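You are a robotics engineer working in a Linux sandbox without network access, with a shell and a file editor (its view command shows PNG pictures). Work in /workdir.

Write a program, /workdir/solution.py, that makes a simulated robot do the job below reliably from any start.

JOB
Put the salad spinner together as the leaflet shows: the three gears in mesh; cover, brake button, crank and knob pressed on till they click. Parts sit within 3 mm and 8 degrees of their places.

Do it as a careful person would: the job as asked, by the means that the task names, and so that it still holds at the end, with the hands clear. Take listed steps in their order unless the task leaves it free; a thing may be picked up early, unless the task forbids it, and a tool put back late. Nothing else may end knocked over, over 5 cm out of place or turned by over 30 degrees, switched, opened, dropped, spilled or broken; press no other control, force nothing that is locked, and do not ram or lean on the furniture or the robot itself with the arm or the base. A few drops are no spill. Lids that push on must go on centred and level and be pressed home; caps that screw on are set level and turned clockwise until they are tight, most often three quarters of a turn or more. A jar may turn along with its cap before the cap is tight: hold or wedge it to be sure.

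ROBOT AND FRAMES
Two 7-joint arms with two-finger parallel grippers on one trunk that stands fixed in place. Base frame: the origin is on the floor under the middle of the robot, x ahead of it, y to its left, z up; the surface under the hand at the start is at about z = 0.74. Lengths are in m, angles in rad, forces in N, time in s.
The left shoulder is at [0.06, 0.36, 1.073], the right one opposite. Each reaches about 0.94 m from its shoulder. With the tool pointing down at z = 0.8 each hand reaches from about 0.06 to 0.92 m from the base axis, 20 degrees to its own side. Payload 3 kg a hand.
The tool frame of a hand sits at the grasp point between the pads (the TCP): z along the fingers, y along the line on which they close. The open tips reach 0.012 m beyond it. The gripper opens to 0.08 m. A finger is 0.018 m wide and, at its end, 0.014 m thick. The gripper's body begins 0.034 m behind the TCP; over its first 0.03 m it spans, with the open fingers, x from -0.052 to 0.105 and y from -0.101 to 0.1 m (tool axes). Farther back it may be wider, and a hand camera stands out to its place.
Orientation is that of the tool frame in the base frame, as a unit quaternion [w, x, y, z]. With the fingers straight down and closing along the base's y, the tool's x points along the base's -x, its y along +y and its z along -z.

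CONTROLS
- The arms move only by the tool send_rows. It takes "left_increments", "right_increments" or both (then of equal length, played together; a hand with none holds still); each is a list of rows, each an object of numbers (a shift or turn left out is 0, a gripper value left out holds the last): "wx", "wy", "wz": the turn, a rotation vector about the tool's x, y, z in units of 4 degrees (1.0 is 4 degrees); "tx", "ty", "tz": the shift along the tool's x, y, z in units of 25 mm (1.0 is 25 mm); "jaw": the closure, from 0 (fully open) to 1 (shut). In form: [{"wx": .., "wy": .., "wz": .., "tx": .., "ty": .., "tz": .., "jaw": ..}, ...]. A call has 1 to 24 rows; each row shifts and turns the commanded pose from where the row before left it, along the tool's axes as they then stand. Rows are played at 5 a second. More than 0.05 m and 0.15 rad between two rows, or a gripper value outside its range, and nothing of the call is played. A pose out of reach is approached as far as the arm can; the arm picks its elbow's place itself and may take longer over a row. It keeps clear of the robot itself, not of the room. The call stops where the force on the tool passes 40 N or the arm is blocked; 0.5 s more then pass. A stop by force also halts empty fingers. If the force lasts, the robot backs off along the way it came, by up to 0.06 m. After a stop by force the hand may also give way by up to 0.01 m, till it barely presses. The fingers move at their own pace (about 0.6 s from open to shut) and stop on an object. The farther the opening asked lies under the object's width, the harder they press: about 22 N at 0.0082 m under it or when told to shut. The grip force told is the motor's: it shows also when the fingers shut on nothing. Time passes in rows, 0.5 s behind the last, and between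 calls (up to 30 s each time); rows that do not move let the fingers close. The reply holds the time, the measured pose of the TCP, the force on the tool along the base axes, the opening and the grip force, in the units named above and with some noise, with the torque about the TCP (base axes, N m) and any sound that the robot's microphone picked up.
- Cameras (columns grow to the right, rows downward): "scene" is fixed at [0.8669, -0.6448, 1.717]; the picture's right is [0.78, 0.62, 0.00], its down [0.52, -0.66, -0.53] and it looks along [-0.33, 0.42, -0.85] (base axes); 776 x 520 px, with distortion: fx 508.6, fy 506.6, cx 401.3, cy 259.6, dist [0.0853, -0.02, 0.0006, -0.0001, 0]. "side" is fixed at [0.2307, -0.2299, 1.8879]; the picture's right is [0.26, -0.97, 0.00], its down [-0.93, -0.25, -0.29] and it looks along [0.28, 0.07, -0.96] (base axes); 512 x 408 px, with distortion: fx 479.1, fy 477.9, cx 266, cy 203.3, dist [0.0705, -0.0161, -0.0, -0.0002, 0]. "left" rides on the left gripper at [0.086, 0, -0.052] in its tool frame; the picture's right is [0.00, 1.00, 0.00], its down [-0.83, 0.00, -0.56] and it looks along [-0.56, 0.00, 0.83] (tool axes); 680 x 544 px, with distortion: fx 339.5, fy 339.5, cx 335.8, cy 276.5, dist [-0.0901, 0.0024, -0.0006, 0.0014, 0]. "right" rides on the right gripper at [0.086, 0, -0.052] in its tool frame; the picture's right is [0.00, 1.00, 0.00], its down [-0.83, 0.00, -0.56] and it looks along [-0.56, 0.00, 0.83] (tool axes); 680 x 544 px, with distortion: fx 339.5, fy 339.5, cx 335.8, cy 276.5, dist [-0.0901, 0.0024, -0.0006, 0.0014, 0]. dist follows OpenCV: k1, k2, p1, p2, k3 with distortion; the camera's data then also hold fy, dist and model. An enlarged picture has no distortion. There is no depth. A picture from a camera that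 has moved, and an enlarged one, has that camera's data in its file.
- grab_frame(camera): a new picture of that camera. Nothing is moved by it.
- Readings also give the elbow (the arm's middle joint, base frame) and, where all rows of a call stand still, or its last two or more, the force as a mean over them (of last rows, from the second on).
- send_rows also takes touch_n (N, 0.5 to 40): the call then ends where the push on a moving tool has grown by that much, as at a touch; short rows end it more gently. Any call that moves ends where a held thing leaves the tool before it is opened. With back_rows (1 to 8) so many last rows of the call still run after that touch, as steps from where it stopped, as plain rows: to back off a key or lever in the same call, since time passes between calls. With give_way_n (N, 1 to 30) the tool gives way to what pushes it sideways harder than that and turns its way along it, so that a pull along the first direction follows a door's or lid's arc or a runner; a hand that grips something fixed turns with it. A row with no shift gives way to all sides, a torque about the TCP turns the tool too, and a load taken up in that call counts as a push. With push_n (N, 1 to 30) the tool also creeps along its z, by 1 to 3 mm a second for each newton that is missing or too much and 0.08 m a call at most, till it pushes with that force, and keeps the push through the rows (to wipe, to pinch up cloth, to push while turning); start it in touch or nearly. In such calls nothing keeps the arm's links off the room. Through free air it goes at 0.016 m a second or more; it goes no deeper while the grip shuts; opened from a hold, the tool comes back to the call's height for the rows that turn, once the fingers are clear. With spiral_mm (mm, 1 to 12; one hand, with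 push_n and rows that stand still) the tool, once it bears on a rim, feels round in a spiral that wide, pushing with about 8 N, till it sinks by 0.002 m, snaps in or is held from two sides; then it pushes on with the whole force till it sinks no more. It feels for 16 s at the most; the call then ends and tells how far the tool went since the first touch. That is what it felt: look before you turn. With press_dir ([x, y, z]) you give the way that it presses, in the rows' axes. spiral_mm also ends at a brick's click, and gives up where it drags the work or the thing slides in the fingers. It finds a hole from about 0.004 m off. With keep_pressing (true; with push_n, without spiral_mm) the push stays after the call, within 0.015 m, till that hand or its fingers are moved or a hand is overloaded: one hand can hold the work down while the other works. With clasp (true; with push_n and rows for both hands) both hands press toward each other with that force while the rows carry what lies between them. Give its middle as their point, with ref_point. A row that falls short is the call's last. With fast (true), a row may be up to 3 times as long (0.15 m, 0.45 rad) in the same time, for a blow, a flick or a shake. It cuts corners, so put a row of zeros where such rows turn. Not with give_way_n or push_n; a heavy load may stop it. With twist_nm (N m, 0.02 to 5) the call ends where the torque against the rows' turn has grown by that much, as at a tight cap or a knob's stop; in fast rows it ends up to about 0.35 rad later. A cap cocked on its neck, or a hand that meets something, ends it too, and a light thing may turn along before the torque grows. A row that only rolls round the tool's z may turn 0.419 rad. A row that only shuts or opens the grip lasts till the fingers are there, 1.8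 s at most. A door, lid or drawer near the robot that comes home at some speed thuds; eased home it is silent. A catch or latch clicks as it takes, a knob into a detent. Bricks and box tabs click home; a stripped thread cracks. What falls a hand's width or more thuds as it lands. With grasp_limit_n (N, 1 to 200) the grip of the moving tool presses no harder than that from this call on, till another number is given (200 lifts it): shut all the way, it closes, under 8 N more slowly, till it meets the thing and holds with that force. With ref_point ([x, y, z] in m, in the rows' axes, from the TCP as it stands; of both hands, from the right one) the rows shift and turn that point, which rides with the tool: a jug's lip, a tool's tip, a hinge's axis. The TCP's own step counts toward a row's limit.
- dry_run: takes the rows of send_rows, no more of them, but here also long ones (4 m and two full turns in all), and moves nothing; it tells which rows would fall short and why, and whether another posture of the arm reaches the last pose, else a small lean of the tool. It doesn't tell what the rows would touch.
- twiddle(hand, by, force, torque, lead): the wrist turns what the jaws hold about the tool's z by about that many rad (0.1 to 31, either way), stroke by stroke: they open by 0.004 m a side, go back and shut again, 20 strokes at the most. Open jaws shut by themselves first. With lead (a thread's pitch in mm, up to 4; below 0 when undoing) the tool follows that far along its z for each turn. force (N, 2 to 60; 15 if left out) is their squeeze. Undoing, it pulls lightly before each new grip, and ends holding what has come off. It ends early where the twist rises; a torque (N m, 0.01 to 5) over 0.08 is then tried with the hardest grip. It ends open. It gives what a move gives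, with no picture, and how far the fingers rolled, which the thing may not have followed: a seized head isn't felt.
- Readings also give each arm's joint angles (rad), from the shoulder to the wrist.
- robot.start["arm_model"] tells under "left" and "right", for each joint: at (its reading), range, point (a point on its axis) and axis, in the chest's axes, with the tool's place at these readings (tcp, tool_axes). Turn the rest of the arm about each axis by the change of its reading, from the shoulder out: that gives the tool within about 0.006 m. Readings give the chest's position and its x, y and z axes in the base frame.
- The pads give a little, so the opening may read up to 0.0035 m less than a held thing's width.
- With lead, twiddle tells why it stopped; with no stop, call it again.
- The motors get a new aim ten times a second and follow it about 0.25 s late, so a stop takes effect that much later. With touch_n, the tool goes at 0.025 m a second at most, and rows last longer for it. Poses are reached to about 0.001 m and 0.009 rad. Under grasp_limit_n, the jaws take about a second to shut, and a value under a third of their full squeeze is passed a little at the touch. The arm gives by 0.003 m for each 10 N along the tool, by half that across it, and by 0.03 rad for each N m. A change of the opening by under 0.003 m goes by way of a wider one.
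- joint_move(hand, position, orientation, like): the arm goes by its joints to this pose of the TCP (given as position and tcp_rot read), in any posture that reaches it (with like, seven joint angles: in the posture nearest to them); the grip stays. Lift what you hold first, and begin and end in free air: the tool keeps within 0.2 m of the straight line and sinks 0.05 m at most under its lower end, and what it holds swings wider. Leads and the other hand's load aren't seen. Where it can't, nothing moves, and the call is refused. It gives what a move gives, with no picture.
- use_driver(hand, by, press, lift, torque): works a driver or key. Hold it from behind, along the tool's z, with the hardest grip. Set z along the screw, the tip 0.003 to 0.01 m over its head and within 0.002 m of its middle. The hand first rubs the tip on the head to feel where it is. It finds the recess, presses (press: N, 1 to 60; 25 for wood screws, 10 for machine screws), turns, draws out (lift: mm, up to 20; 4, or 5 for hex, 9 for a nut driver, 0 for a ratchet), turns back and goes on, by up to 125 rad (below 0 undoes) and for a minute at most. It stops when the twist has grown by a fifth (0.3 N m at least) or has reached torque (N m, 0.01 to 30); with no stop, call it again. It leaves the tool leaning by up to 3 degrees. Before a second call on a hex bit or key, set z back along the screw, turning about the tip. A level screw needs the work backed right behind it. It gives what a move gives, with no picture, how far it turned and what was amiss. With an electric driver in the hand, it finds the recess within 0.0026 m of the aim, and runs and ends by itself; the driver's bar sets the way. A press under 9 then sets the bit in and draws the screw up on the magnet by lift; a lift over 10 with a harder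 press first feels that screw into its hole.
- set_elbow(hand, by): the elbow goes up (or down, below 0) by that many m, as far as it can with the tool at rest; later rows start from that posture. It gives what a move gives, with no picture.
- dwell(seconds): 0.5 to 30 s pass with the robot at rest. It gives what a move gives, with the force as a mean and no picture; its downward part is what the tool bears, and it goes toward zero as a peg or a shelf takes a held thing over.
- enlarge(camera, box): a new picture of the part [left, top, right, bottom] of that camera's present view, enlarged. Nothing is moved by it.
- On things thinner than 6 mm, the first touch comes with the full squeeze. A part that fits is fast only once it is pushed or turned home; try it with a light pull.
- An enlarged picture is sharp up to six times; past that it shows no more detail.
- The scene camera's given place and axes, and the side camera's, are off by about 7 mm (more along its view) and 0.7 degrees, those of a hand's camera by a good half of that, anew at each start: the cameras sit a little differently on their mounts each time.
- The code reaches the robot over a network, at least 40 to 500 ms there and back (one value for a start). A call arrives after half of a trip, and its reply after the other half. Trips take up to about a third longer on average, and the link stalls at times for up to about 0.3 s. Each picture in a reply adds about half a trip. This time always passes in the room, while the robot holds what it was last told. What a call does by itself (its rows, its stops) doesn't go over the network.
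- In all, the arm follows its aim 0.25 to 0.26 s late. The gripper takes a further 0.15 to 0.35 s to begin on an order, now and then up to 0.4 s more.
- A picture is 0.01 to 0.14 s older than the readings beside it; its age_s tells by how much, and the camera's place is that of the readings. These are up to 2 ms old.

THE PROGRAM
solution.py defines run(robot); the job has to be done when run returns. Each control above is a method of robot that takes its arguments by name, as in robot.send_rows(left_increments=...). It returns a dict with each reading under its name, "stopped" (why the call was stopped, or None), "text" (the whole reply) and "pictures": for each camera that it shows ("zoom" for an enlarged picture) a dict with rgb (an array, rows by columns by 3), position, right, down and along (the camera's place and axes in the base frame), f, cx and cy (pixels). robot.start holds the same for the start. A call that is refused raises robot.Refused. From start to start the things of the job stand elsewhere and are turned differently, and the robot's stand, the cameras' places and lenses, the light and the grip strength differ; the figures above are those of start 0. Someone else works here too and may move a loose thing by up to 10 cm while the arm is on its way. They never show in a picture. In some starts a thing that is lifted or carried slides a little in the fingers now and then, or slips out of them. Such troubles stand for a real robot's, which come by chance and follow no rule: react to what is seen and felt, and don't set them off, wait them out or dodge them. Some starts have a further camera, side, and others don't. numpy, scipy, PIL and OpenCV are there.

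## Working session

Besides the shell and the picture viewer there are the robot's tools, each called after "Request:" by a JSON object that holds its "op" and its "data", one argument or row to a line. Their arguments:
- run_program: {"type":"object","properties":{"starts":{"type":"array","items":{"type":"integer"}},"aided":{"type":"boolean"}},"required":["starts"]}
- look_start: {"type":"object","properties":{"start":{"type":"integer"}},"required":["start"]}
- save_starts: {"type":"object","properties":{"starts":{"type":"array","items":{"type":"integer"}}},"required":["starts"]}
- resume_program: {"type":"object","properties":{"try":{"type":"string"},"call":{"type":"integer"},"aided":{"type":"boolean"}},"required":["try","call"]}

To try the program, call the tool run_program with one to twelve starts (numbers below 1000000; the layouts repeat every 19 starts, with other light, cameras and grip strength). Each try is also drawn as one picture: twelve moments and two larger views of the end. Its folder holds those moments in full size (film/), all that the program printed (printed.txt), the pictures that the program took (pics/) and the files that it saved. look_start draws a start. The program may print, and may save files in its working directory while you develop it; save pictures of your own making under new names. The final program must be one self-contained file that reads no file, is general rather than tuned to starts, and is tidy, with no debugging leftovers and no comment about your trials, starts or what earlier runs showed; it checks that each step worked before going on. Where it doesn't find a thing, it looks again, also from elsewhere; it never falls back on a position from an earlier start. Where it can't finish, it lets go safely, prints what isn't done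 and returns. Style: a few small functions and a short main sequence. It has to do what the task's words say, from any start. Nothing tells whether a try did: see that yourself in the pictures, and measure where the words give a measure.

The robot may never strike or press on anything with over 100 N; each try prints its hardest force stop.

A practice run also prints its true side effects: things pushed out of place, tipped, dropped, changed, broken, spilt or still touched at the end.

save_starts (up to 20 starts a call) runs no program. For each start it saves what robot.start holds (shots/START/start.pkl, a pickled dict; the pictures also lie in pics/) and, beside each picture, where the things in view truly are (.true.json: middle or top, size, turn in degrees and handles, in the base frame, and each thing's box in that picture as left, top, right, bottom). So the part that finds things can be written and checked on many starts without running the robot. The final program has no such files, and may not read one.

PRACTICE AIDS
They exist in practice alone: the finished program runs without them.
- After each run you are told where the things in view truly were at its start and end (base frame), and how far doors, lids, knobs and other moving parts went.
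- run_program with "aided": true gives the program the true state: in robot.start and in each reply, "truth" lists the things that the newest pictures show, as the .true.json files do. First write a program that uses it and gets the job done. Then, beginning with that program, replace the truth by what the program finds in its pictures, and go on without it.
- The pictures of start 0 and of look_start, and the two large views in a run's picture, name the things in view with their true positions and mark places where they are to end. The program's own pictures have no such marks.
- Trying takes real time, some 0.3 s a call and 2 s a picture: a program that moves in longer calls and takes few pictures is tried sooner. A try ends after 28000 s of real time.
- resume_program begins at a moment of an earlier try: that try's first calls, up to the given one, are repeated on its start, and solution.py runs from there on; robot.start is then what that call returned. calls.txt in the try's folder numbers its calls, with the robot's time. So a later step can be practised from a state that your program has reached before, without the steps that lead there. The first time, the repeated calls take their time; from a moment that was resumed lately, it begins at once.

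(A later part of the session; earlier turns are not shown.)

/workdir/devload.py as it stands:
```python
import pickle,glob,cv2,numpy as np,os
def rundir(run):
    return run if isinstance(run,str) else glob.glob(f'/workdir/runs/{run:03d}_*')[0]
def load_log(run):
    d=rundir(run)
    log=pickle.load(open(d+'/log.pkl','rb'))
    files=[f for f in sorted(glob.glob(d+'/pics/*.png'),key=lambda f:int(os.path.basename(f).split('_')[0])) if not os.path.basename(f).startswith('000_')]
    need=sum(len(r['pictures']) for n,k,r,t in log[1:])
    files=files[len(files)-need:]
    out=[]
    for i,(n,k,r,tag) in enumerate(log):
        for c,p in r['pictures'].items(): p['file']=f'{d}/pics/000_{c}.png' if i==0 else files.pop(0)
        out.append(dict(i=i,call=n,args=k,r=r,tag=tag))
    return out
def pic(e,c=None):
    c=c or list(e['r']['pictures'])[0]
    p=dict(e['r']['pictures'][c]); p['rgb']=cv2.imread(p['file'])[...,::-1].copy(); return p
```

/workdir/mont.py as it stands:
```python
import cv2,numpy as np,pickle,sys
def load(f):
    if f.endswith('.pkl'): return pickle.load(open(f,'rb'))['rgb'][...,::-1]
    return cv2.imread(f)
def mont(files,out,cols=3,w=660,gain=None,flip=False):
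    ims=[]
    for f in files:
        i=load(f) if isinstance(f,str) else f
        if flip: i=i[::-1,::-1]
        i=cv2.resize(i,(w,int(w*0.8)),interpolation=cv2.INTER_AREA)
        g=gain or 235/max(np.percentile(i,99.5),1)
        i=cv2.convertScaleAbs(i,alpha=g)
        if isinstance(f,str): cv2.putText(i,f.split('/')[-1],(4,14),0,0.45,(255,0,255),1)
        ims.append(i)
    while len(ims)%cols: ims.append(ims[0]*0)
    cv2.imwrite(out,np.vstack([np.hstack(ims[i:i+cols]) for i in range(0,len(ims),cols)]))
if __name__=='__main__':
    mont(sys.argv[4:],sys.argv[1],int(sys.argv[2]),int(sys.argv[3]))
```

```bash
cd /workdir && cat src/i_find.py src/j_plan.py
```

```text
# ---------------------------------------------------------------- finding the parts

def survey(bench, heading=0):
    """Wide pictures of the whole table from both hands."""
    bench.views = []
    for arm in bench.arms:
        for x, y, elevation in ((0.38, 0.2, 72), (0.66, 0.3, 65), (0.44, 0.5, 76)):
            turn = -heading * arm.sign * DEG
            goal = arm.viewpoint((x + heading / 600, y * arm.sign, TABLE + 0.43), turn, elevation * DEG, 0)
            bench.travel(arm, goal)
            bench.views.append(arm.picture(apply(goal @ MOUNT, (0, 0, 0.4)), 1))
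        if arm.grey is None:
            arm.grey = np.median([table_chroma(view) for view in bench.views[-3:]], axis=0)
        bench.park(arm)


def chart(bench):
    bench.boards, bench.leaflet = board_outlines(bench.views), leaflet_pose(bench.views)


def surveyed_spots(bench, part):
    """Where the survey shows something like the part: rather on free ground, or else on the spinner."""
    free = cv2.dilate(bench.relief(without=part).fine[::2, ::2], np.ones((7, 7))) < TABLE + BOARD + 2 * MM
    levels = [(level, np.where(free, 1, 0.35)) for level in (TABLE, TABLE + BOARD)]
    if len(bench.stack) > 1:
        on_top = bench.poses[LID][2, 3] + 0.012 if LID in bench.stack[:-1] else TABLE + 0.08
        i, j = (bench.hints[BOWL][:2] - CORNER) / CELL
        levels.append((on_top, cv2.circle(np.zeros(free.shape), (int(j), int(i)), int(0.15 / CELL), 0.9, -1)))
    return likely_spots(part, bench.views, levels)


def places_to_look(bench, part):
    if part in bench.hints:
        yield bench.hints[part]
    elif bench.views:
        yield from surveyed_spots(bench, part)
    for heading in (0, 50):
        survey(bench, heading)
        yield from surveyed_spots(bench, part)


def find(bench, part):
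    """Looks for the part from close by, where it was last and then wherever the surveys suggest; notes its pose."""
    for spot in places_to_look(bench, part):
        try:
            views = bench.look(bench.use(bench.arms_for(spot, bench.hints.get(BOWL, spot))[0]), spot, part.shape.radius + 0.018, part)
        except Setback:
            continue
        T, found = search(part, views, spot)
        taken = any(np.linalg.norm(apply(T, part.shape.middle) - bench.hints[other]) < 8 * MM
                    for other in bench.poses if other is not part and other.shape.radius < 0.04)
        if found > SEEN and not taken:
            bench.note(part, T)
            return T
    raise LookupError(f'the {part.name} is nowhere to be seen')


def calibrate(bench, arm):
    """Finds how the camera sits on the hand, from pictures of a large flat part taken with different tilts of the tool."""
    bench.use(arm)
    targets = [(part, spot) for part in (DISC, LID) for spot in surveyed_spots(bench, part)[:1]]
    for part, spot in sorted(targets, key=lambda target: np.linalg.norm(target[1] - arm.shoulder)):
        views = bench.look(arm, spot, part.shape.radius + 0.02, part, ((70, 1.6), (88, 1), (35, 1.1), (80, 1.1), (38, 1.1)))
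        T, _ = search(part, views[:1], spot)
        for reach in (0.02, 0.005, 0, 0):
            T, found = refine(part.shape, T, views, reach, calibrate=True)
        if found > SURE:
            bench.note(part, T)
            return
        arm.mount = MOUNT
    raise LookupError('the disc and the lid are not seen clearly')


def fit_among(bench, part, T, views, turned=False, **options):
    """Refines the part's pose where the other known parts may hide some of it. turned: it may have spun round."""
    own = [view.covers for view in views]
    for view in views:
        view.covers = view.covers + [(other.shape, P) for other, P in bench.poses.items() if other is not part]
    fit = polish(part.shape, T, views, **options)
    if turned:
        other = best_twin(part, T, views, **options)
        fit = other if other[1] > fit[1] + 0.04 else fit
    for view, covers in zip(views, own):
        view.covers = covers
    return fit


def carrier(bench):
    """The part that shows best where the spinner stands."""
    return LID if LID in bench.stack else bench.stack[-1]


def move_stack(bench, motion):
    for part in bench.stack:
        bench.note(part, motion @ bench.poses[part])


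def follow(bench, views, parts=()):
    """Brings the spinner's pose up to date, and the turns of these parts of it; tells whether it was seen."""
    top = carrier(bench)
    T, found = fit_among(bench, top, bench.poses[top], views, reach=8 * MM, doubt=(8, 8, 1, 1, 1, 10))
    if found < SEEN:
        return False
    move_stack(bench, T @ inv(bench.poses[top]))
    for part in parts:
        if part in bench.stack and part is not top:
            T, found = fit_among(bench, part, bench.poses[part], views, turned=True, doubt=(1, 1, 0.5, 3, 3, 15))
            if found > SEEN:
                bench.note(part, T)
    return True


def seat_of(bench, part, turn):
    """The part's place on the spinner, with this one of its possible turns (degrees)."""
    base = bench.poses[part.base]
    if part.mate:
        mate, ratio, period = part.mate
        turn += wrap(ratio * yaw_of(inv(base) @ bench.poses[mate]) / DEG, period)
    return pose(apply(base, np.array(part.seat) * MM), (0, 0, yaw_of(base) + turn * DEG))


def in_place(bench, part):
    T = inv(bench.poses[part.base]) @ bench.poses[part]
    shift = T[:3, 3] / MM - part.seat
    return np.linalg.norm(shift[:2]) < (2.5 if LID in bench.stack else 4) and abs(shift[2]) < 2.5 and tilt_of(T) < 6 * DEG


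def inspect(bench, part):
    """Looks at the spinner, and at the part if it was left on it; forgets the part's pose if it is not seen there."""
    point = apply(seat_of(bench, part, 0), part.shape.middle)
    left_there = part in bench.poses and np.linalg.norm(bench.hints[part] - point) < 0.04
    arm = bench.active if left_there else bench.use(bench.arms_for(point)[0])
    views = bench.look(arm, point, 0.07 if LID in bench.stack else 0.105, part)
    hides_the_rest = left_there and LID not in bench.stack
    if not hides_the_rest and not follow(bench, views, (part.base,)):
        before = bench.poses[carrier(bench)]
        motion = find(bench, carrier(bench)) @ inv(before)
        bench.note(carrier(bench), before)
        move_stack(bench, motion)
    if left_there:
        T, found = fit_among(bench, part, bench.poses.pop(part), views, reach=5 * MM, doubt=(5, 5, 5, 8, 8, 15))
        if found > SEEN:
            bench.note(part, T)


# ---------------------------------------------------------------- choosing how to hold a part and where to put it

@dataclass
class Hold:
    tool: np.ndarray  # the tool's pose in the part's frame
    width: float


def squeeze(relief, T, opening):
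    """A cost for how close the hand comes to things at this pose; infinite if it would meet one."""
    if relief.room(T, hand_cloud(opening)) < -0.5 * MM:
        return np.inf
    return sum(relief.room(T, hand_cloud(opening, spare)) < -0.5 * MM for spare in (1.5, 3))


def holds(bench, arm, part, step):
    """The ways in which this arm can take hold of the part, so many degrees apart, each with a cost."""
    T, relief = bench.poses[part], bench.relief()
    level = np.arctan2(T[2, 1], T[2, 0]) / DEG
    for rank, (middle, width, angles) in enumerate(part.grips):
        for turn, lean in itertools.product(spins(level + np.arange(0, 360, step) if angles is None else angles), range(-180, 180, 5)):
            for back in (0, 1.5, 3, 4.5, 6):
                tool = middle @ turn @ pitch(lean * DEG) @ rise(PAD + back * MM) @ DOWN
                tilt = tilt_of(T @ tool @ DOWN)
                if tilt > 56 * DEG or arm.strain(T @ tool) == np.inf:
                    break
                cost = squeeze(relief, T @ tool, width + 8 * MM)
                if cost < np.inf:
                    cost += 1.5 * sum(distance(M, T @ tool) < 0.01 and angle_of(inv(M) @ T @ tool) < 20 * DEG for M in bench.mishaps)
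                    yield cost + arm.strain(T @ tool) + tilt / (40 * DEG) + back / 2 + 2 * rank, Hold(tool, width)
                    break


def seats(bench, part):
    """Offers, for a hold, the part's possible places on the spinner: (cost, pose, turn)."""
    options = [(seat_of(bench, part, turn), turn) for turn in part.fits]
    if part in (LID, CRANK):
        facing = -90 * DEG if part is LID else yaw_of(bench.poses[LID]) + np.pi
        options = [min(options, key=lambda option: abs(wrap(yaw_of(option[0]) - facing)))]

    def offer(hold):
        lean, aside, dip = tilt_of(hold.tool @ DOWN), np.linalg.norm(hold.tool[:2, 3]), max(0, -hold.tool[2, 0])
        usable = lean < 31 * DEG and aside < 0.02 and dip < 0.2  # a camera that dips more sees the part edge on
        return [(lean / (8 * DEG) + 4 * dip, T, turn) for T, turn in options if usable]
    return offer


def free_spots(bench, part, relief, count=4):
    """Level, empty places among the parts: if that can be, near this one, clear of tall things and within both arms' reach."""
    step = 4 * MM
    heights = cv2.dilate(relief.fine, np.ones((5, 5)))[::4, ::4]
    size = 2 * int((np.linalg.norm(part.shape.cloud[:, :2], axis=1).max() + 0.022) / step) + 1
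    uneven = cv2.morphologyEx(heights, cv2.MORPH_GRADIENT, cv2.getStructuringElement(cv2.MORPH_ELLIPSE, (size, size)))
    places = CORNER + step * np.moveaxis(np.indices(heights.shape), 0, -1)
    known = np.concatenate([*bench.boards, [hint[:2] for hint in bench.hints.values()]])
    table = cv2.fillConvexPoly(np.zeros(heights.shape), cv2.convexHull(np.int32((known - CORNER)[:, ::-1] / step)), 1)
    clear = step * cv2.distanceTransform(np.uint8(heights < TABLE + 0.035), cv2.DIST_L2, 5)
    cost = np.linalg.norm(places - bench.hints[part][:2], axis=2) + 4 * np.maximum(0, 0.13 - clear)
    for arm in bench.arms:
        away = np.linalg.norm(places - arm.shoulder[:2], axis=2)
        cost += 3 * np.maximum(0, away - 0.72) + 3 * np.maximum(0, 0.42 - away)
    cost[(uneven > MM) | (heights > TABLE + BOARD + MM) | (table == 0)] = np.inf
    while count and cost.min() < np.inf:
        at = np.unravel_index(cost.argmin(), cost.shape)
        yield np.array([*places[at], heights[at]])
        cost[np.linalg.norm(places - places[at], axis=2) < 0.08] = np.inf
        count -= 1


def rests(bench, part, relief):
    """Offers, for a hold, ways to set the part down as upright and as handy as may be: (cost, pose, None)."""
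    (middle, width, angles), seat = part.grips[0], seats(bench, part)
    tools = [middle @ turn @ rise(PAD) @ DOWN for turn in spins(range(0, 360, 30) if angles is None else angles)]
    wanted = [(arm, tool) for arm, tool in itertools.product(bench.arms, tools)
              if any(arm.strain(T @ tool) < 2 for _, T, _ in seat(Hold(tool, width)))]
    places = []
    for (rank, spot), turn in itertools.product(enumerate(free_spots(bench, part, relief)), spins(range(0, 360, 30))):
        T = pose(spot) @ turn
        places.append((rank / 2 + min([4] + [arm.strain(T @ tool) + squeeze(relief, T @ tool, width) for arm, tool in wanted]), T))

    def offer(hold):
        stances = []
        for lean in range(-45, 60, 5):
            T = pitch(lean * DEG) @ DOWN @ inv(hold.tool)
            T = spin(-yaw_of(T)) @ T
            T = pose(-np.r_[apply(T, part.shape.middle)[:2], apply(T, part.shape.cloud[::7])[:, 2].min()]) @ T
            if apply(T @ hold.tool, hand_cloud(hold.width))[:, 2].min() > -0.5 * MM:
                stances.append((tilt_of(T) / (3 * DEG) + abs(lean) / 40, T))
        return [(cost + price, P @ T, None) for cost, T in sorted(stances, key=first)[:3] for price, P in places]
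    return offer


def choose(arm, start, held, offer, relief):
    """The cheapest hold and goal that the arm can do, as (hold, goal, turn); None if there is none."""
    options = [(cost + price, hold, T, turn) for cost, hold in held for price, T, turn in offer(hold)]
    checked = []
    for cost, hold, T, turn in sorted(options, key=first):
        if len(checked) >= 12 and cost > checked[11][0]:
            break
        cost += arm.strain(T @ hold.tool)
        if cost < np.inf:
            cost += squeeze(relief, T @ hold.tool, hold.width + 3 * MM) + abs(arm.heading(T @ hold.tool) - arm.heading(start @ hold.tool)) / 3
        if cost < np.inf:
            checked = sorted([*checked, (cost, hold, T, turn)], key=first)
    for _, hold, T, turn in checked[:12]:
        if arm.reaches(*(rise(up) @ P @ hold.tool for P, up in ((start, 0), (start, 0.06), (T, 0.06), (T, 0)))):
            return hold, T, turn
    return None


def plan(bench, part):
    """The arm, hold, goal and turn for taking the part to its place or else to a free spot (the turn is then None)."""
    T, relief = bench.poses[part], bench.relief(without=part)
    for step in (15, 5):
        options = {arm: list(holds(bench, arm, part, step)) for arm in bench.arms_for(T[:3, 3], bench.hints[BOWL])}
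        for offer, arm in itertools.product((seats(bench, part), rests(bench, part, relief)), options):
            way = options[arm] and choose(bench.use(arm), T, options[arm], offer, relief)
            if way:
                return arm, *way
    del bench.poses[part]
    raise Setback('there is no way to take hold of it')
```

```bash
cd /workdir && cat src/k_hands.py; cat devwrap.py; cat ed.py; cat tr.sh
```

```text
# ---------------------------------------------------------------- handling

def pick(bench, arm, part, hold):
    """Takes hold of the part, after a last look that it is still there; returns its pose in the tool frame."""
    T = bench.poses[part]
    goal = T @ hold.tool
    arm.open(hold.width + 8 * MM)
    bench.travel(arm, rise(0.035) @ goal)
    view = arm.picture(bench.hints[part], part.shape.radius + 0.006)
    seen, found = fit_among(bench, part, bench.poses.pop(part), [view], reach=6 * MM, doubt=(3, 3, 1, 2, 2, 5))
    if found < SEEN:
        bench.lose(part)
    if found < SEEN or distance(seen, T) > 2.5 * MM:
        raise Setback('it is no longer where it was seen')
    arm.move(rise(0.02) @ goal, 0.03, touch_n=4)
    arm.settle(rise(0.02) @ goal)
    if not arm.move(rise(0.002) @ goal, 0.015, touch_n=3) and arm.tool[2, 3] > goal[2, 3] + 4 * MM:
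        raise Setback('a finger met something')
    arm.move(goal, 0.005, touch_n=2)
    arm.open(0)
    if abs(arm.opening + MM - hold.width) > 2.5 * MM:
        raise Setback('the fingers did not close on it')
    held = inv(arm.tool) @ T
    return pose((0, -(held @ hold.tool)[1, 3], 0)) @ held


def in_hand(arm, part, held):
    """The part's pose in the tool frame as the camera sees it now; it may have slid."""
    view = arm.picture(apply(rise(-6 * MM) @ arm.tool @ held, part.shape.middle), part.shape.radius + 0.012)
    fits = []
    for slid, swung in itertools.product((0, 6, 12, 18), (0, 12, -12)):
        guess = view.tool @ rise(PAD) @ pitch(swung * DEG) @ rise(slid * MM - PAD) @ held
        fits.append(polish(part.shape, guess, [view], reach=5 * MM, doubt=(2, 2, 2, 5, 5, 5)))
        if fits[-1][1] > SURE:
            break
    T, found = max(fits, key=second)
    if found < SEEN:
        raise Setback('it has shifted in the fingers')
    return inv(view.tool) @ T


def wiggle(arm, reach, angle):
    """Rows that move the tool once round a small circle and turn it to and fro about the vertical."""
    point = arm.tool[:3, 3]
    return arm.rows([pose(point + reach * np.array([np.sin(a), np.sin(2 * a), 0]), (0, 0, angle * np.sin(a + a))) @ pose(-point) @ arm.tool
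                     for a in np.linspace(0, 2 * np.pi, 17)[1:]])


def press(arm, part, goal):
    """Lowers the part till it touches and presses it home, harder only once it is nearly there; tells whether it is."""
    heard = len(arm.sounds)
    arm.move(rise(-2 * MM) @ goal, 0.006, touch_n=3)
    for force, restless in ((3, False), (4, True), (7, False), (7, True), (12, False)):
        arm.push(force, wiggle(arm, 0.8 * MM, 4 * DEG) if restless else [{}] * 8)
        gap = (arm.tool[2, 3] - goal[2, 3]) / MM
        if 'snap' in arm.sounds[heard:] and abs(gap) < 5 if part.clicks else abs(gap) < 2.5:
            return True
        if gap < -3 or restless and gap > (6 if part.clicks else 0):
            break
    return False


def press_on(bench, part):
    """Presses with shut fingers on a part that stands in its place but may not have clicked."""
    point = apply(bench.poses[part], np.array(part.clicks) * MM)
    arm, relief = bench.use(bench.arms_for(point)[0]), bench.relief()
    goal = min((pose(point) @ turn @ rise(0.02) @ DOWN for turn in spins(range(0, 360, 15))),
               key=lambda T: arm.strain(T) + squeeze(relief, rise(-5 * MM) @ T, 0))
    arm.open(0)
    bench.travel(arm, goal)
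    arm.move(rise(-0.012) @ goal, 0.006, touch_n=3)
    arm.push(8)
    arm.move(rise(0.02) @ goal, 0.03)
    bench.clicked.add(part)


def let_go(bench, arm, part, held):
    bench.note(part, arm.tool @ held)
    if arm.force[2] > 3:
        arm.move(rise(0.3 * MM * arm.force[2]) @ arm.tool, 0.01)
    arm.open(arm.opening + 4.5 * MM)
    arm.move(rise(0.035) @ arm.tool, 0.04)


def insert(bench, arm, part, held, turn):
    """Carries the part over its place, aims by camera and presses it home."""
    hover = rise((part.sink + 25) * MM)
    bench.travel(arm, hover @ seat_of(bench, part, turn) @ inv(held), apply(held, part.shape.cloud))
    for attempt in range(4):
        held = in_hand(arm, part, held)
        if LID in bench.stack:
            view = arm.picture(seat_of(bench, part, turn)[:3, 3], 0.065)
            view.covers.append((part.shape, view.tool @ held))
            if not follow(bench, [view], (part.base, part.mate and part.mate[0])):
                raise Setback('the spinner is no longer where it was seen')
        hidden_turn = 30 * attempt if part is DISC else 0  # the disc's hexagon socket does not show from above
        goal = seat_of(bench, part, turn + hidden_turn) @ inv(held)
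        above = rise((part.sink + 3) * MM) @ goal
        arm.move(above, 0.02, touch_n=4)
        arm.settle(above)
        if press(arm, part, goal):
            bench.clicked.add(part)
            return let_go(bench, arm, part, held)
        arm.move(hover @ goal, 0.02)
    raise Setback('it would not go on')


def set_down(bench, arm, part, held, rest):
    goal = rest @ inv(held)
    bench.travel(arm, rise(0.025) @ goal, apply(held, part.shape.cloud))
    arm.move(rise(-0.008) @ goal, 0.008, touch_n=2)
    let_go(bench, arm, part, held)
    del bench.poses[part]


def free_hand(bench, arm, part, held):
    """After a setback: sets the part down if it is still held, and lifts the hand clear."""
    if held is not None and arm.opening > 4 * MM:
        hold, relief = Hold(inv(held), arm.opening), bench.relief()
        try:
            way = choose(arm, arm.tool @ held, [(0, hold)], rests(bench, part, relief), relief)
            if way:
                return set_down(bench, arm, part, held, way[1])
            arm.move(rise(TABLE - arm.tool[2, 3]) @ arm.tool, 0.015, touch_n=3)
        except Setback:
            pass
    if held is not None:
        bench.lose(part)
    arm.open(arm.opening + 0.01)
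    arm.move(rise(0.05) @ arm.tool, 0.04)


def transfer(bench, part):
    """Takes the part to its place or, if no hold allows that, to a free spot from where one does."""
    arm, hold, goal, turn = plan(bench, part)
    held, grasp = None, bench.poses[part] @ hold.tool
    try:
        held = pick(bench, arm, part, hold)
        if turn is None:
            set_down(bench, arm, part, held, goal)
        else:
            insert(bench, arm, part, held, turn)
    except Setback:
        bench.mishaps.append(grasp)
        free_hand(bench, arm, part, held)
        raise


def fit(bench, part):
    """Puts the part in its place and sees that it sits there; tries again after setbacks."""
    for _ in range(12):
        try:
            if part not in bench.poses:
                find(bench, part)
            if distance(bench.poses[part], seat_of(bench, part, 0)) > 0.04 or not part.clicks:
                bench.clicked.discard(part)
            if in_place(bench, part) and (part in bench.clicked or not part.clicks):
                return bench.stack.append(part)
            if in_place(bench, part) or part in bench.clicked:
                press_on(bench, part)
            else:
                transfer(bench, part)
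        except Setback as setback:
            print(f'{part.name}: {setback}')
        inspect(bench, part)
    raise LookupError(f'the {part.name} would not go into its place')


def run(robot):
    bench = Bench(robot)
    try:
        survey(bench)
        chart(bench)
        for arm in bench.arms:
            calibrate(bench, arm)
        chart(bench)
        for part in (BOWL, DISC, LID, BASKET, LARGE, IDLER, BUTTON, SMALL, COVER, CRANK, KNOB):
            if part not in bench.poses:
                find(bench, part)
        for part in STEPS:
            fit(bench, part)
        if any('pop' in arm.sounds for arm in bench.arms):
            for part in (COVER, BUTTON, CRANK, KNOB):
                press_on(bench, part)
        print('The salad spinner is put together.')
    except (Setback, LookupError, robot.Refused) as trouble:
        print(f'Stopped: {trouble}. Not fitted:', ', '.join(part.name for part in STEPS if part not in bench.stack))
    for arm in bench.arms:
        with contextlib.suppress(Setback):
            bench.park(arm)
# ---- dev only: tracing
import time,traceback,pickle
np.set_printoptions(precision=1,suppress=True,linewidth=200)
_NAMES={'lid':'spinner lid','disc':'drive disc','bowl':'spinner bowl','basket':'spinner basket','cover':'gear cover','knob':'spinner knob','crank':'spinner crank'}
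_D=dict(robot=None,clock=0,truth={},f=None,stage=[],t0=time.time())
def _S(T): return f'{T[:3,3]*1000} yaw {yaw_of(T)/DEG:.1f} tilt {tilt_of(T)/DEG:.1f}'
def _say(*a):
    print(f"{_D['clock']:5.0f} #{len(_D['robot'].log)-1:<4d}",*a,file=_D['f'],flush=True)
def _err(part,T):
    t=_D['truth'].get(_NAMES.get(part.name,part.name))
    return '' if t is None else f"| err {(apply(T,part.shape.middle)-t['centre'])*1000} true tilt {t['tilt']:.0f} yaw {t['yaw']:.0f}"
class _Logged:
    def __init__(s,robot):
        s._r=robot; s.start=robot.start; s.Refused=robot.Refused; s.log=[('start',{},s._strip(robot.start),None)]
    def _strip(s,r):
        q={k:v for k,v in r.items() if k!='pictures'}
        q['pictures']={c:{k:v for k,v in p.items() if k!='rgb'} for c,p in r.get('pictures',{}).items()}
        for t in r.get('truth',[]): _D['truth'][t['name']]=t
        _D['clock']=r.get('clock',_D['clock'])
        return q
    def __getattr__(s,n):
        f=getattr(s._r,n)
        def g(**k):
            r=f(**k); s.log.append((n,k,s._strip(r),_D['stage'][-1] if _D['stage'] else None))
            if n=='dry_run' and 'fall short' in r['text']: _say('   dry:',r['text'][:150].replace('\n',' '))
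            if r.get('heard'): _say('   HEARD',r['heard'])
            if r.get('stopped') and not _D['stage'][-1].startswith('press'): _say('   stopped in',_D['stage'][-1],':',r['stopped'][:110])
            if n=='send_rows' and _D['stage'][-1].startswith('press'):
                sd='left' if 'left_increments' in k else 'right'
                _say('   push',k.get('push_n','touch'),'off',(np.array(r[sd+'_position'])-_D['goal'][:3,3])*1000,'F',r.get(sd+'_mean force',r[sd+'_wrist_force']),'open',r[sd+'_opening'],(r['stopped'] or '')[:50])
            return r
        return g
def _wrap(name,after=None,before=None,stage=True):
    f=globals()[name]
    def g(*a,**k):
        part=next((x for x in a if isinstance(x,Part)),None)
        if stage: _D['stage'].append(name+(' '+part.name if part else ''))
        if before: before(*a,**k)
        t=time.process_time()
        try: r=f(*a,**k)
        except (Setback,LookupError) as e:
            if name in('transfer','find','inspect','calibrate'): _say('!!',name,part and part.name,e)
            raise
        finally:
            if stage: _D['stage'].pop()
        _D['dt']=time.process_time()-t
        if after: after(r,*a,**k)
        return r
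    globals()[name]=g
_FITS=[]
def _keep(kind,part,T,views,r,k): _FITS.append((kind,part.name,T,[(v.call,v.arm.side,v.arm.mount) for v in views],r,k,{p.name:P for p,P in _D['bench'].poses.items()}))
_vi=View.__init__
def _vinit(s,*a): _vi(s,*a); s.call=len(_D['robot'].log)-1
View.__init__=_vinit
_wrap('survey',lambda r,b,*a:_say('survey done'),lambda b,*a:_D.update(bench=b))
_wrap('chart',lambda r,b:_say('chart',len(b.boards),b.leaflet is not None and _S(b.leaflet)))
_wrap('calibrate',lambda r,b,a:_say('calib',a.side,(inv(MOUNT)@a.mount)[:3,3]*1000,turn_of(inv(MOUNT)@a.mount)/DEG,[(p.name,_err(p,T)) for p,T in b.poses.items()][-1]))
_wrap('search',lambda r,p,v,s:(_keep('search',p,s,v,r,{}),_say('search',p.name,v[0].arm.side[0],_S(r[0]),'q %.2f %.0fs'%(r[1],_D['dt']),_err(p,r[0]))),stage=False)
_wrap('find')
_wrap('fit_among',lambda r,b,p,T,v,**k:(_keep('among',p,T,v,r,k),_say('  fit',p.name,len(v),'moved',(r[0][:3,3]-T[:3,3])*1000,'yaw %.1f tilt %.1f q %.2f'%(yaw_of(r[0]@inv(T))/DEG,tilt_of(r[0])/DEG,r[1]),_err(p,r[0]))),stage=False)
_wrap('choose',lambda r,arm,T,h,*a:_say('choose',arm.side,len(h),r and 'tool tilt %.0f lean %.0f head %.0f -> %s head %.0f turn %s'%(tilt_of(T@r[0].tool@DOWN)/DEG,tilt_of(r[0].tool@DOWN)/DEG,arm.heading(T@r[0].tool)/DEG,_S(r[1]),arm.heading(r[1]@r[0].tool)/DEG,r[2]),r and r[0].tool[:3,3]*1000,'%.0fs'%_D['dt']))
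_wrap('pick',lambda r,b,arm,p,h:_say('picked',p.name,'opening %.1f'%(arm.opening*1000),'off',(r@h.tool)[:3,3]*1000))
_pol=polish
def polish(shape,T,views,*a,**k):
    r=_pol(shape,T,views,*a,**k); _D['q']=r[1]; return r
_wrap('in_hand',lambda r,arm,p,h:_say('  in hand moved',(r[:3,3]-h[:3,3])*1000,turn_of(r@inv(h))/DEG,'q %.2f'%_D['q'],_err(p,arm.tool@r)))
_wrap('press',lambda r,*a:_say('  press',r),lambda arm,p,g:(_D.update(goal=g),_say('  pre off',(arm.tool[:3,3]-g[:3,3])*1000,turn_of(arm.tool@inv(g))/DEG)))
_wrap('press_on',None,lambda b,p:_say('!! press_on',p.name))
_wrap('in_place',lambda r,b,p:r and _say('in place',p.name,r,(b.poses[p][:3,3]-seat_of(b,p,0)[:3,3])*1000,'rel yaw %.1f'%(yaw_of(inv(seat_of(b,p,0))@b.poses[p])/DEG)),stage=False)
for _n in('inspect','transfer','insert','set_down','free_hand','let_go'): _wrap(_n)
_wrap('fit',None,lambda b,p:_say('=====',p.name))
def _verdict(r):
    t={t['name']:t for t in r.dwell(seconds=1).get('truth',[])}
    if not t: return
    t={**_D['truth'],**t}; out=[]
    def P(p):
        x=t[_NAMES.get(p.name,p.name)]; return pose(x['centre'],(0,0,x['yaw']*DEG))@pose(-p.shape.middle),x['tilt']
    for p in STEPS:
        base=BOWL if p is LID else p.base; seat=(0,0,82) if p is LID else p.seat
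        out.append('%s %.1f/%d'%(p.name[:3],np.linalg.norm((inv(P(base)[0])@P(p)[0])[:3,3]*1000-seat),P(p)[1]))
    _say('VERDICT',' '.join(out),'sounds',[a.sounds for a in _D['bench'].arms])
_run=run
def run(robot):
    _D['f']=open('trace.txt','w'); _D['robot']=r=_Logged(robot); _D['stage'].append('main')
    try:
        _run(r); _verdict(r)
        if '_extra' in globals() and KNOB in _D['bench'].stack: _extra(r)
    except Exception: traceback.print_exc(); traceback.print_exc(file=_D['f'])
    finally:
        _say('END real %.0f'%(time.time()-_D['t0'])); pickle.dump(r.log,open('log.pkl','wb')); pickle.dump(_FITS,open('fits.pkl','wb'))
def sub(f,a,b):
    f='/workdir/src/'+f+'.py' if '.' not in f else f
    s=open(f).read(); assert s.count(a)==1,(f,s.count(a),a); open(f,'w').write(s.replace(a,b))
def between(f,a,b,new):
    f='/workdir/src/'+f+'.py' if '.' not in f else f
    s=open(f).read(); i=s.index(a); j=s.index(b,i) if b else len(s); open(f,'w').write(s[:i]+new+s[j:])
#!/bin/sh
# tr.sh RUN START [before] [after] : context of setbacks
grep -B${3:-3} -A${4:-0} -E '!!|Traceback|Error' runs/$1_start$2/trace.txt | sed -E 's/the force on the tool changed.*/F/; s/true tilt/tt/; s/ +/ /g; s/stopped in row/row/' | cut -c1-175
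```

```bash
cd /workdir; cat dev.py; cat exp5.py; ls runs | tail -30
```

```text
import sys,pickle,os,glob,time
for f in sorted(glob.glob('/workdir/src/[a-y]_*.py'),key=lambda f:'abdcgefhijklmnopqrstuvwxyz'.index(os.path.basename(f)[0])): exec(compile(open(f).read(),f,'exec'))
from devload import *
from mont import mont
np.set_printoptions(precision=2,suppress=True,linewidth=200)
NAMES={'lid':'spinner lid','disc':'drive disc','bowl':'spinner bowl','basket':'spinner basket','small gear':'small gear','idler gear':'idler gear','large gear':'large gear','cover':'gear cover','button':'brake button','knob':'spinner knob','crank':'spinner crank','leaflet':'spinner leaflet'}
def S(T): return f'{T[:3,3]*1000} yaw {yaw_of(T)/DEG:.1f} tilt {tilt_of(T)/DEG:.2f}'
class FakeRobot:
    def __init__(s,start): s.start=start
class Run:
    def __init__(s,d):
        s.dir=d; s.A=load_log(d); st=dict(s.A[0]['r']); st['pictures']={c:pic(s.A[0],c) for c in ('left','right')}
        s.arms={k:Arm(FakeRobot(st),k) for k in ('left','right')}
        s.truth={}
        for k,a in s.arms.items():
            vs=s.views('survey',k); a.grey=table_chroma(vs[0]) if vs else np.float32([.11,-.25])
        for e in s.A:
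            for t in e['r'].get('truth',[]): s.truth.setdefault(t['name'],t)
    def view(s,i):
        e=s.A[i]; side=e['args']['camera']; j=i
        while side+'_position' not in s.A[j]['r']: j-=1
        a=s.arms[side]; a.read(s.A[j]['r']); v=View(pic(e),a); v.i=i; return v
    def views(s,tag,side=None): return [s.view(e['i']) for e in s.A if e['tag']==tag and e['call']=='enlarge' and side in(None,e['args']['camera'])]
    def pose(s,n):
        t=s.truth[NAMES[n]]; T=pose((*t['centre'][:2],t['foot_top_z'][0]),(0,0,t['yaw']*DEG))
        return T@pose((-.017,0,0)) if n=='crank' else T
def runs(n): return sorted(glob.glob(f'/workdir/runs/{n:03d}_*'))
def overlay(view,items,r=7):
    im=view.rgb[...,::-1].copy(); im=cv2.convertScaleAbs(im,alpha=235/np.percentile(im,99.5))
    for sh,T in items:
        for u in model_edges(sh,T,view)[2]: cv2.circle(im,tuple(np.rint(u*8).astype(int)),r,(255,0,255),-1,cv2.LINE_AA,3)
    return im
# ---- experiment: drop parts, find them and stand them up
def _drop(bench,part,rng):
    arm,hold,goal,_=plan(bench,part)
    held=pick(bench,arm,part,hold)
    p=np.array([bench.hints[BOWL][0]+rng.uniform(-.08,.0),bench.hints[BOWL][1]+np.sign(bench.hints[part][1]-bench.hints[BOWL][1])*rng.uniform(.2,.36),TABLE+rng.uniform(.08,.14)])
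    T=pose(p,(0,0,arm.sign*-20*DEG))@pitch(rng.choice([-30,30,45,55])*DEG)@DOWN
    if arm.strain(T)==np.inf: T=pose(p)@pitch(35*DEG)@DOWN
    bench.travel(arm,T,apply(held,part.shape.cloud))
    try: arm.open(arm.opening+.02)
    finally:
        arm.robot.dwell(seconds=2); bench.lose(part); arm.move(rise(.05)@arm.tool)
def run(robot):
    _D['f']=open('trace.txt','w'); _D['robot']=r=_Logged(robot); _D['stage'].append('main')
    globals()['seats']=lambda b,p:(lambda h:[])
    rng=np.random.default_rng(int(abs(robot.start['left_position'][0]*1e6+robot.start['pictures']['scene']['position'][0]*1e5)))
    try:
        bench=Bench(r); survey(bench); chart(bench)
        for arm in bench.arms: calibrate(bench,arm)
        chart(bench)
        for part in (BOWL, DISC, LID, BASKET, LARGE, IDLER, BUTTON, SMALL, COVER, CRANK, KNOB):
            if part not in bench.poses: find(bench, part)
        for part in (SMALL,IDLER,LARGE,COVER,BUTTON,CRANK,KNOB):
            _say('=====',part.name); seq=[]
            try:
                try: _drop(bench,part,rng)
                except Setback as e: _say('!! drop',e); bench.lose(part); bench.active.open(.06); bench.active.move(rise(.05)@bench.active.tool)
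                for k in range(6):
                    find(bench,part); t=_D['truth'][_NAMES.get(part.name,part.name)]
                    seq.append('%.0f(%d)'%(tilt_of(bench.poses[part])/DEG,t['tilt']))
                    if tilt_of(bench.poses[part])<25*DEG: break
                    try: transfer(bench,part)
                    except Setback as e: seq.append('['+str(e)[:22]+']')
            except (Setback,LookupError) as e: seq.append('FAIL '+str(e))
            _say('RESULT',part.name,' '.join(seq))
    except Exception: traceback.print_exc(); traceback.print_exc(file=_D['f'])
    finally:
        _say('END real %.0f'%(time.time()-_D['t0'])); pickle.dump(r.log,open('log.pkl','wb')); pickle.dump(_FITS,open('fits.pkl','wb'))
009_start3
010_start10
010_start11
010_start12
010_start14
010_start18
010_start2
010_start8
010_start9
011_start9
012_start13
012_start14
012_start15
012_start16
012_start17
012_start19
012_start20
012_start28
012_start29
012_start4
012_start5
012_start7
013_start0
013_start1
013_start13
013_start15
013_start3
013_start4
013_start6
013_start7
```

View /workdir/start0/pics/000_scene.png

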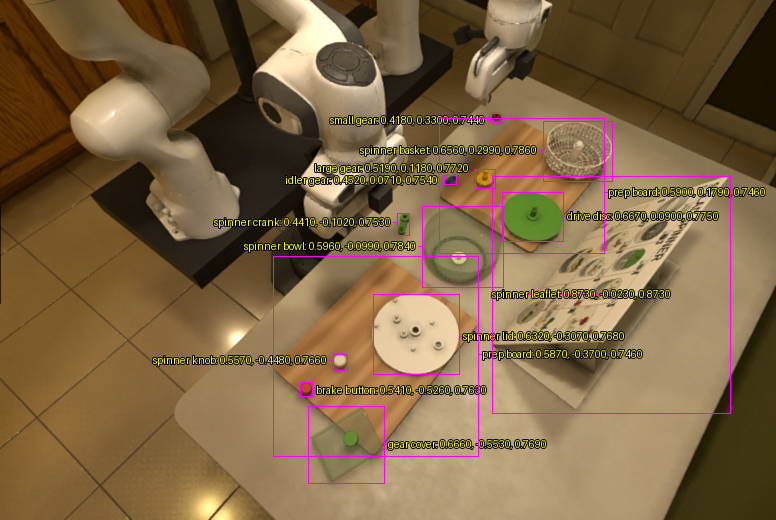

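```bash
cd /workdir && cat t26.py; cat t27.py; cat fake.py | head -70; cat devload.py
```

```text
exec(open('dev.py').read())
# moves of named things: t26.py RUN START name...
d=f'runs/{int(sys.argv[1]):03d}_start{sys.argv[2]}'; L=pickle.load(open(d+'/log.pkl','rb')); last={}
for i,(n,k,r,t) in enumerate(L):
    if 'passed' in str(r.get('stopped')) or '40 N' in str(r.get('stopped')) or 'blocked' in str(r.get('stopped')): print(i,t,r['stopped'][:150],r['left_position'],r['right_position'],r['left_wrist_force'],r['right_wrist_force'])
    for x in r.get('truth',[]):
        key=x['name']+(str(x['centre'][1]>0) if 'board' in x['name'] else '')
        if any(a in x['name'] for a in sys.argv[3:]):
            if key in last and np.linalg.norm(np.subtract(x['centre'],last[key][1]))>.003: print(key,'calls',last[key][0],'-',i,last[key][1],'->',x['centre'],'tilt',x['tilt'],[L[j][3] for j in (last[key][0],i)])
            last[key]=i,x['centre']
exec(open('dev.py').read())
# real slips: height and where the part came to rest
for d in runs(8)+runs(10)+runs(12)+runs(13):
    L=pickle.load(open(d+'/log.pkl','rb'))
    for i,(n,k,r,t) in enumerate(L):
        if 'left the tool' in str(r.get('stopped')):
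            s='left' if 'left_increments' in k else 'right'; name=t.split(' ',1)[1] if ' ' in t else t; name=NAMES.get(name,name)
            p0=np.array(L[i-1][2].get(s+'_position',[0,0,0])); p=np.array(r[s+'_position'])
            nxt=[x for e in L[i+3:i+45] for x in e[2].get('truth',[]) if x['name']==name]
            print(d[-11:],t,r['stopped'][11:18],'lifted %.0f moved %.0f z %.0f'%(1000*(p-p0)[2],1000*np.linalg.norm((p-p0)[:2]),1000*(p[2]-.74)),nxt and ('landed %.0f mm away, tilt %d z %.0f'%(1000*np.linalg.norm((nxt[0]['centre']-p)[:2]),nxt[0]['tilt'],1000*(nxt[0]['centre'][2]-.74))))
# kinematic fake robot for smoke tests of the planner (no pictures)
exec(open('dev.py').read())
import json
SHAPES={p.name:p for p in (BOWL,*STEPS)}
class Fake:
    Refused=RuntimeError
    def __init__(s,k):
        s.start=pickle.load(open(f'shots/{k}/start.pkl','rb')); s.state=dict(s.start); s.n=0
    def joint_move(s,**k): return dict(s.state)
    def dry_run(s,**k): return {'text':'ok'}
    def send_rows(s,**k):
        side='left' if 'left_increments' in k else 'right'; w,x,y,z=s.state[side+'_tcp_rot']
        T=pose(s.state[side+'_position'],Rotation.from_quat([x,y,z,w]).as_rotvec())
        for r in k[side+'_increments']:
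            t=np.array([r.get('t'+c,0) for c in 'xyz'])*.025; w=np.array([r.get('w'+c,0) for c in 'xyz'])*4*DEG
            assert np.linalg.norm(t)<.05 and np.linalg.norm(w)<.15,(t,w)
            T=T@pose(t,w); s.n+=1
            if 'jaw' in r: s.state[side+'_opening']=.08*(1-r['jaw'])
        x,y,z,w=Rotation.from_matrix(T[:3,:3]).as_quat(); s.state[side+'_position']=T[:3,3]; s.state[side+'_tcp_rot']=[w,x,y,z]
        return dict(s.state)
Arm.picture=lambda s,p,r: type('V',(),dict(T=s.tool@MOUNT))
def world(k):
    rb=Fake(k); b=Bench(rb); tr={}
    for f in glob.glob(f'shots/{k}/**/*.true.json',recursive=True):
        j=json.load(open(f)); j=j['things'] if isinstance(j,dict) and 'things' in j else j
        for t in j: tr[t['name'],round(t['centre'][1],2)]=t
    for (n,_),t in tr.items():
        T=pose((*t['centre'][:2],t['foot_top_z'][0]),(0,0,t['yaw']*DEG))
        if n=='prep board': b.boards.append(apply(T,np.c_[SQUARE*(.168,.131),[0]*4])[:,:2])
        elif 'leaflet' in n: b.leaflet=T@spin(np.pi/2)@pose((-.099,0,0))
        else:
            p=next(p for p in SHAPES.values() if NAMES.get(p.name,p.name)==n)
            if t['tilt']>3: T[2,3]=.752
            b.note(p,T@pose((-.017,0,0)) if p is CRANK else T)
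    return rb,b
if __name__=='__main__':
  for k in map(int,sys.argv[1:]):
    rb,b=world(k); s=f'{k}:'; t=time.time()
    for p in STEPS:
        try:
            arm,h,g,turn=plan(b,p)
            if turn is None:
                s+=f' {p.name} RELAY {g[:2,3]}'; b.note(p,g); arm,h,g,turn=plan(b,p)
            assert turn is not None
        except (Setback,AssertionError): s+=' FAIL'; b.note(p,seat_of(b,p,0)); b.stack.append(p); continue
        T=b.poses[p]; s+=f' {p.name[:3]}:{arm.side[0]}{tilt_of(h.tool@DOWN)/DEG:.0f}/{h.tool[2,3]*1000-3.5-p.grips[0][0][2,3]*1000:.0f}'
        b.travel(arm,rise(.035)@T@h.tool); arm.move(T@h.tool); del b.poses[p]; arm.open(h.width)
        b.travel(arm,rise((p.sink+25)*MM)@g@h.tool,apply(inv(h.tool),p.shape.cloud)); b.note(p,g); 
        b.look(arm,b.hints[p],.07,p); b.stack.append(p)
    print(s,rb.n//5,'s','%.0f'%(time.time()-t),flush=True)
import pickle,glob,cv2,numpy as np,os
def rundir(run):
    return run if isinstance(run,str) else glob.glob(f'/workdir/runs/{run:03d}_*')[0]
def load_log(run):
    d=rundir(run)
    log=pickle.load(open(d+'/log.pkl','rb'))
    files=[f for f in sorted(glob.glob(d+'/pics/*.png'),key=lambda f:int(os.path.basename(f).split('_')[0])) if not os.path.basename(f).startswith('000_')]
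    need=sum(len(r['pictures']) for n,k,r,t in log[1:])
    files=files[len(files)-need:]
    out=[]
    for i,(n,k,r,tag) in enumerate(log):
        for c,p in r['pictures'].items(): p['file']=f'{d}/pics/000_{c}.png' if i==0 else files.pop(0)
        out.append(dict(i=i,call=n,args=k,r=r,tag=tag))
    return out
def pic(e,c=None):
    c=c or list(e['r']['pictures'])[0]
    p=dict(e['r']['pictures'][c]); p['rgb']=cv2.imread(p['file'])[...,::-1].copy(); return p
```

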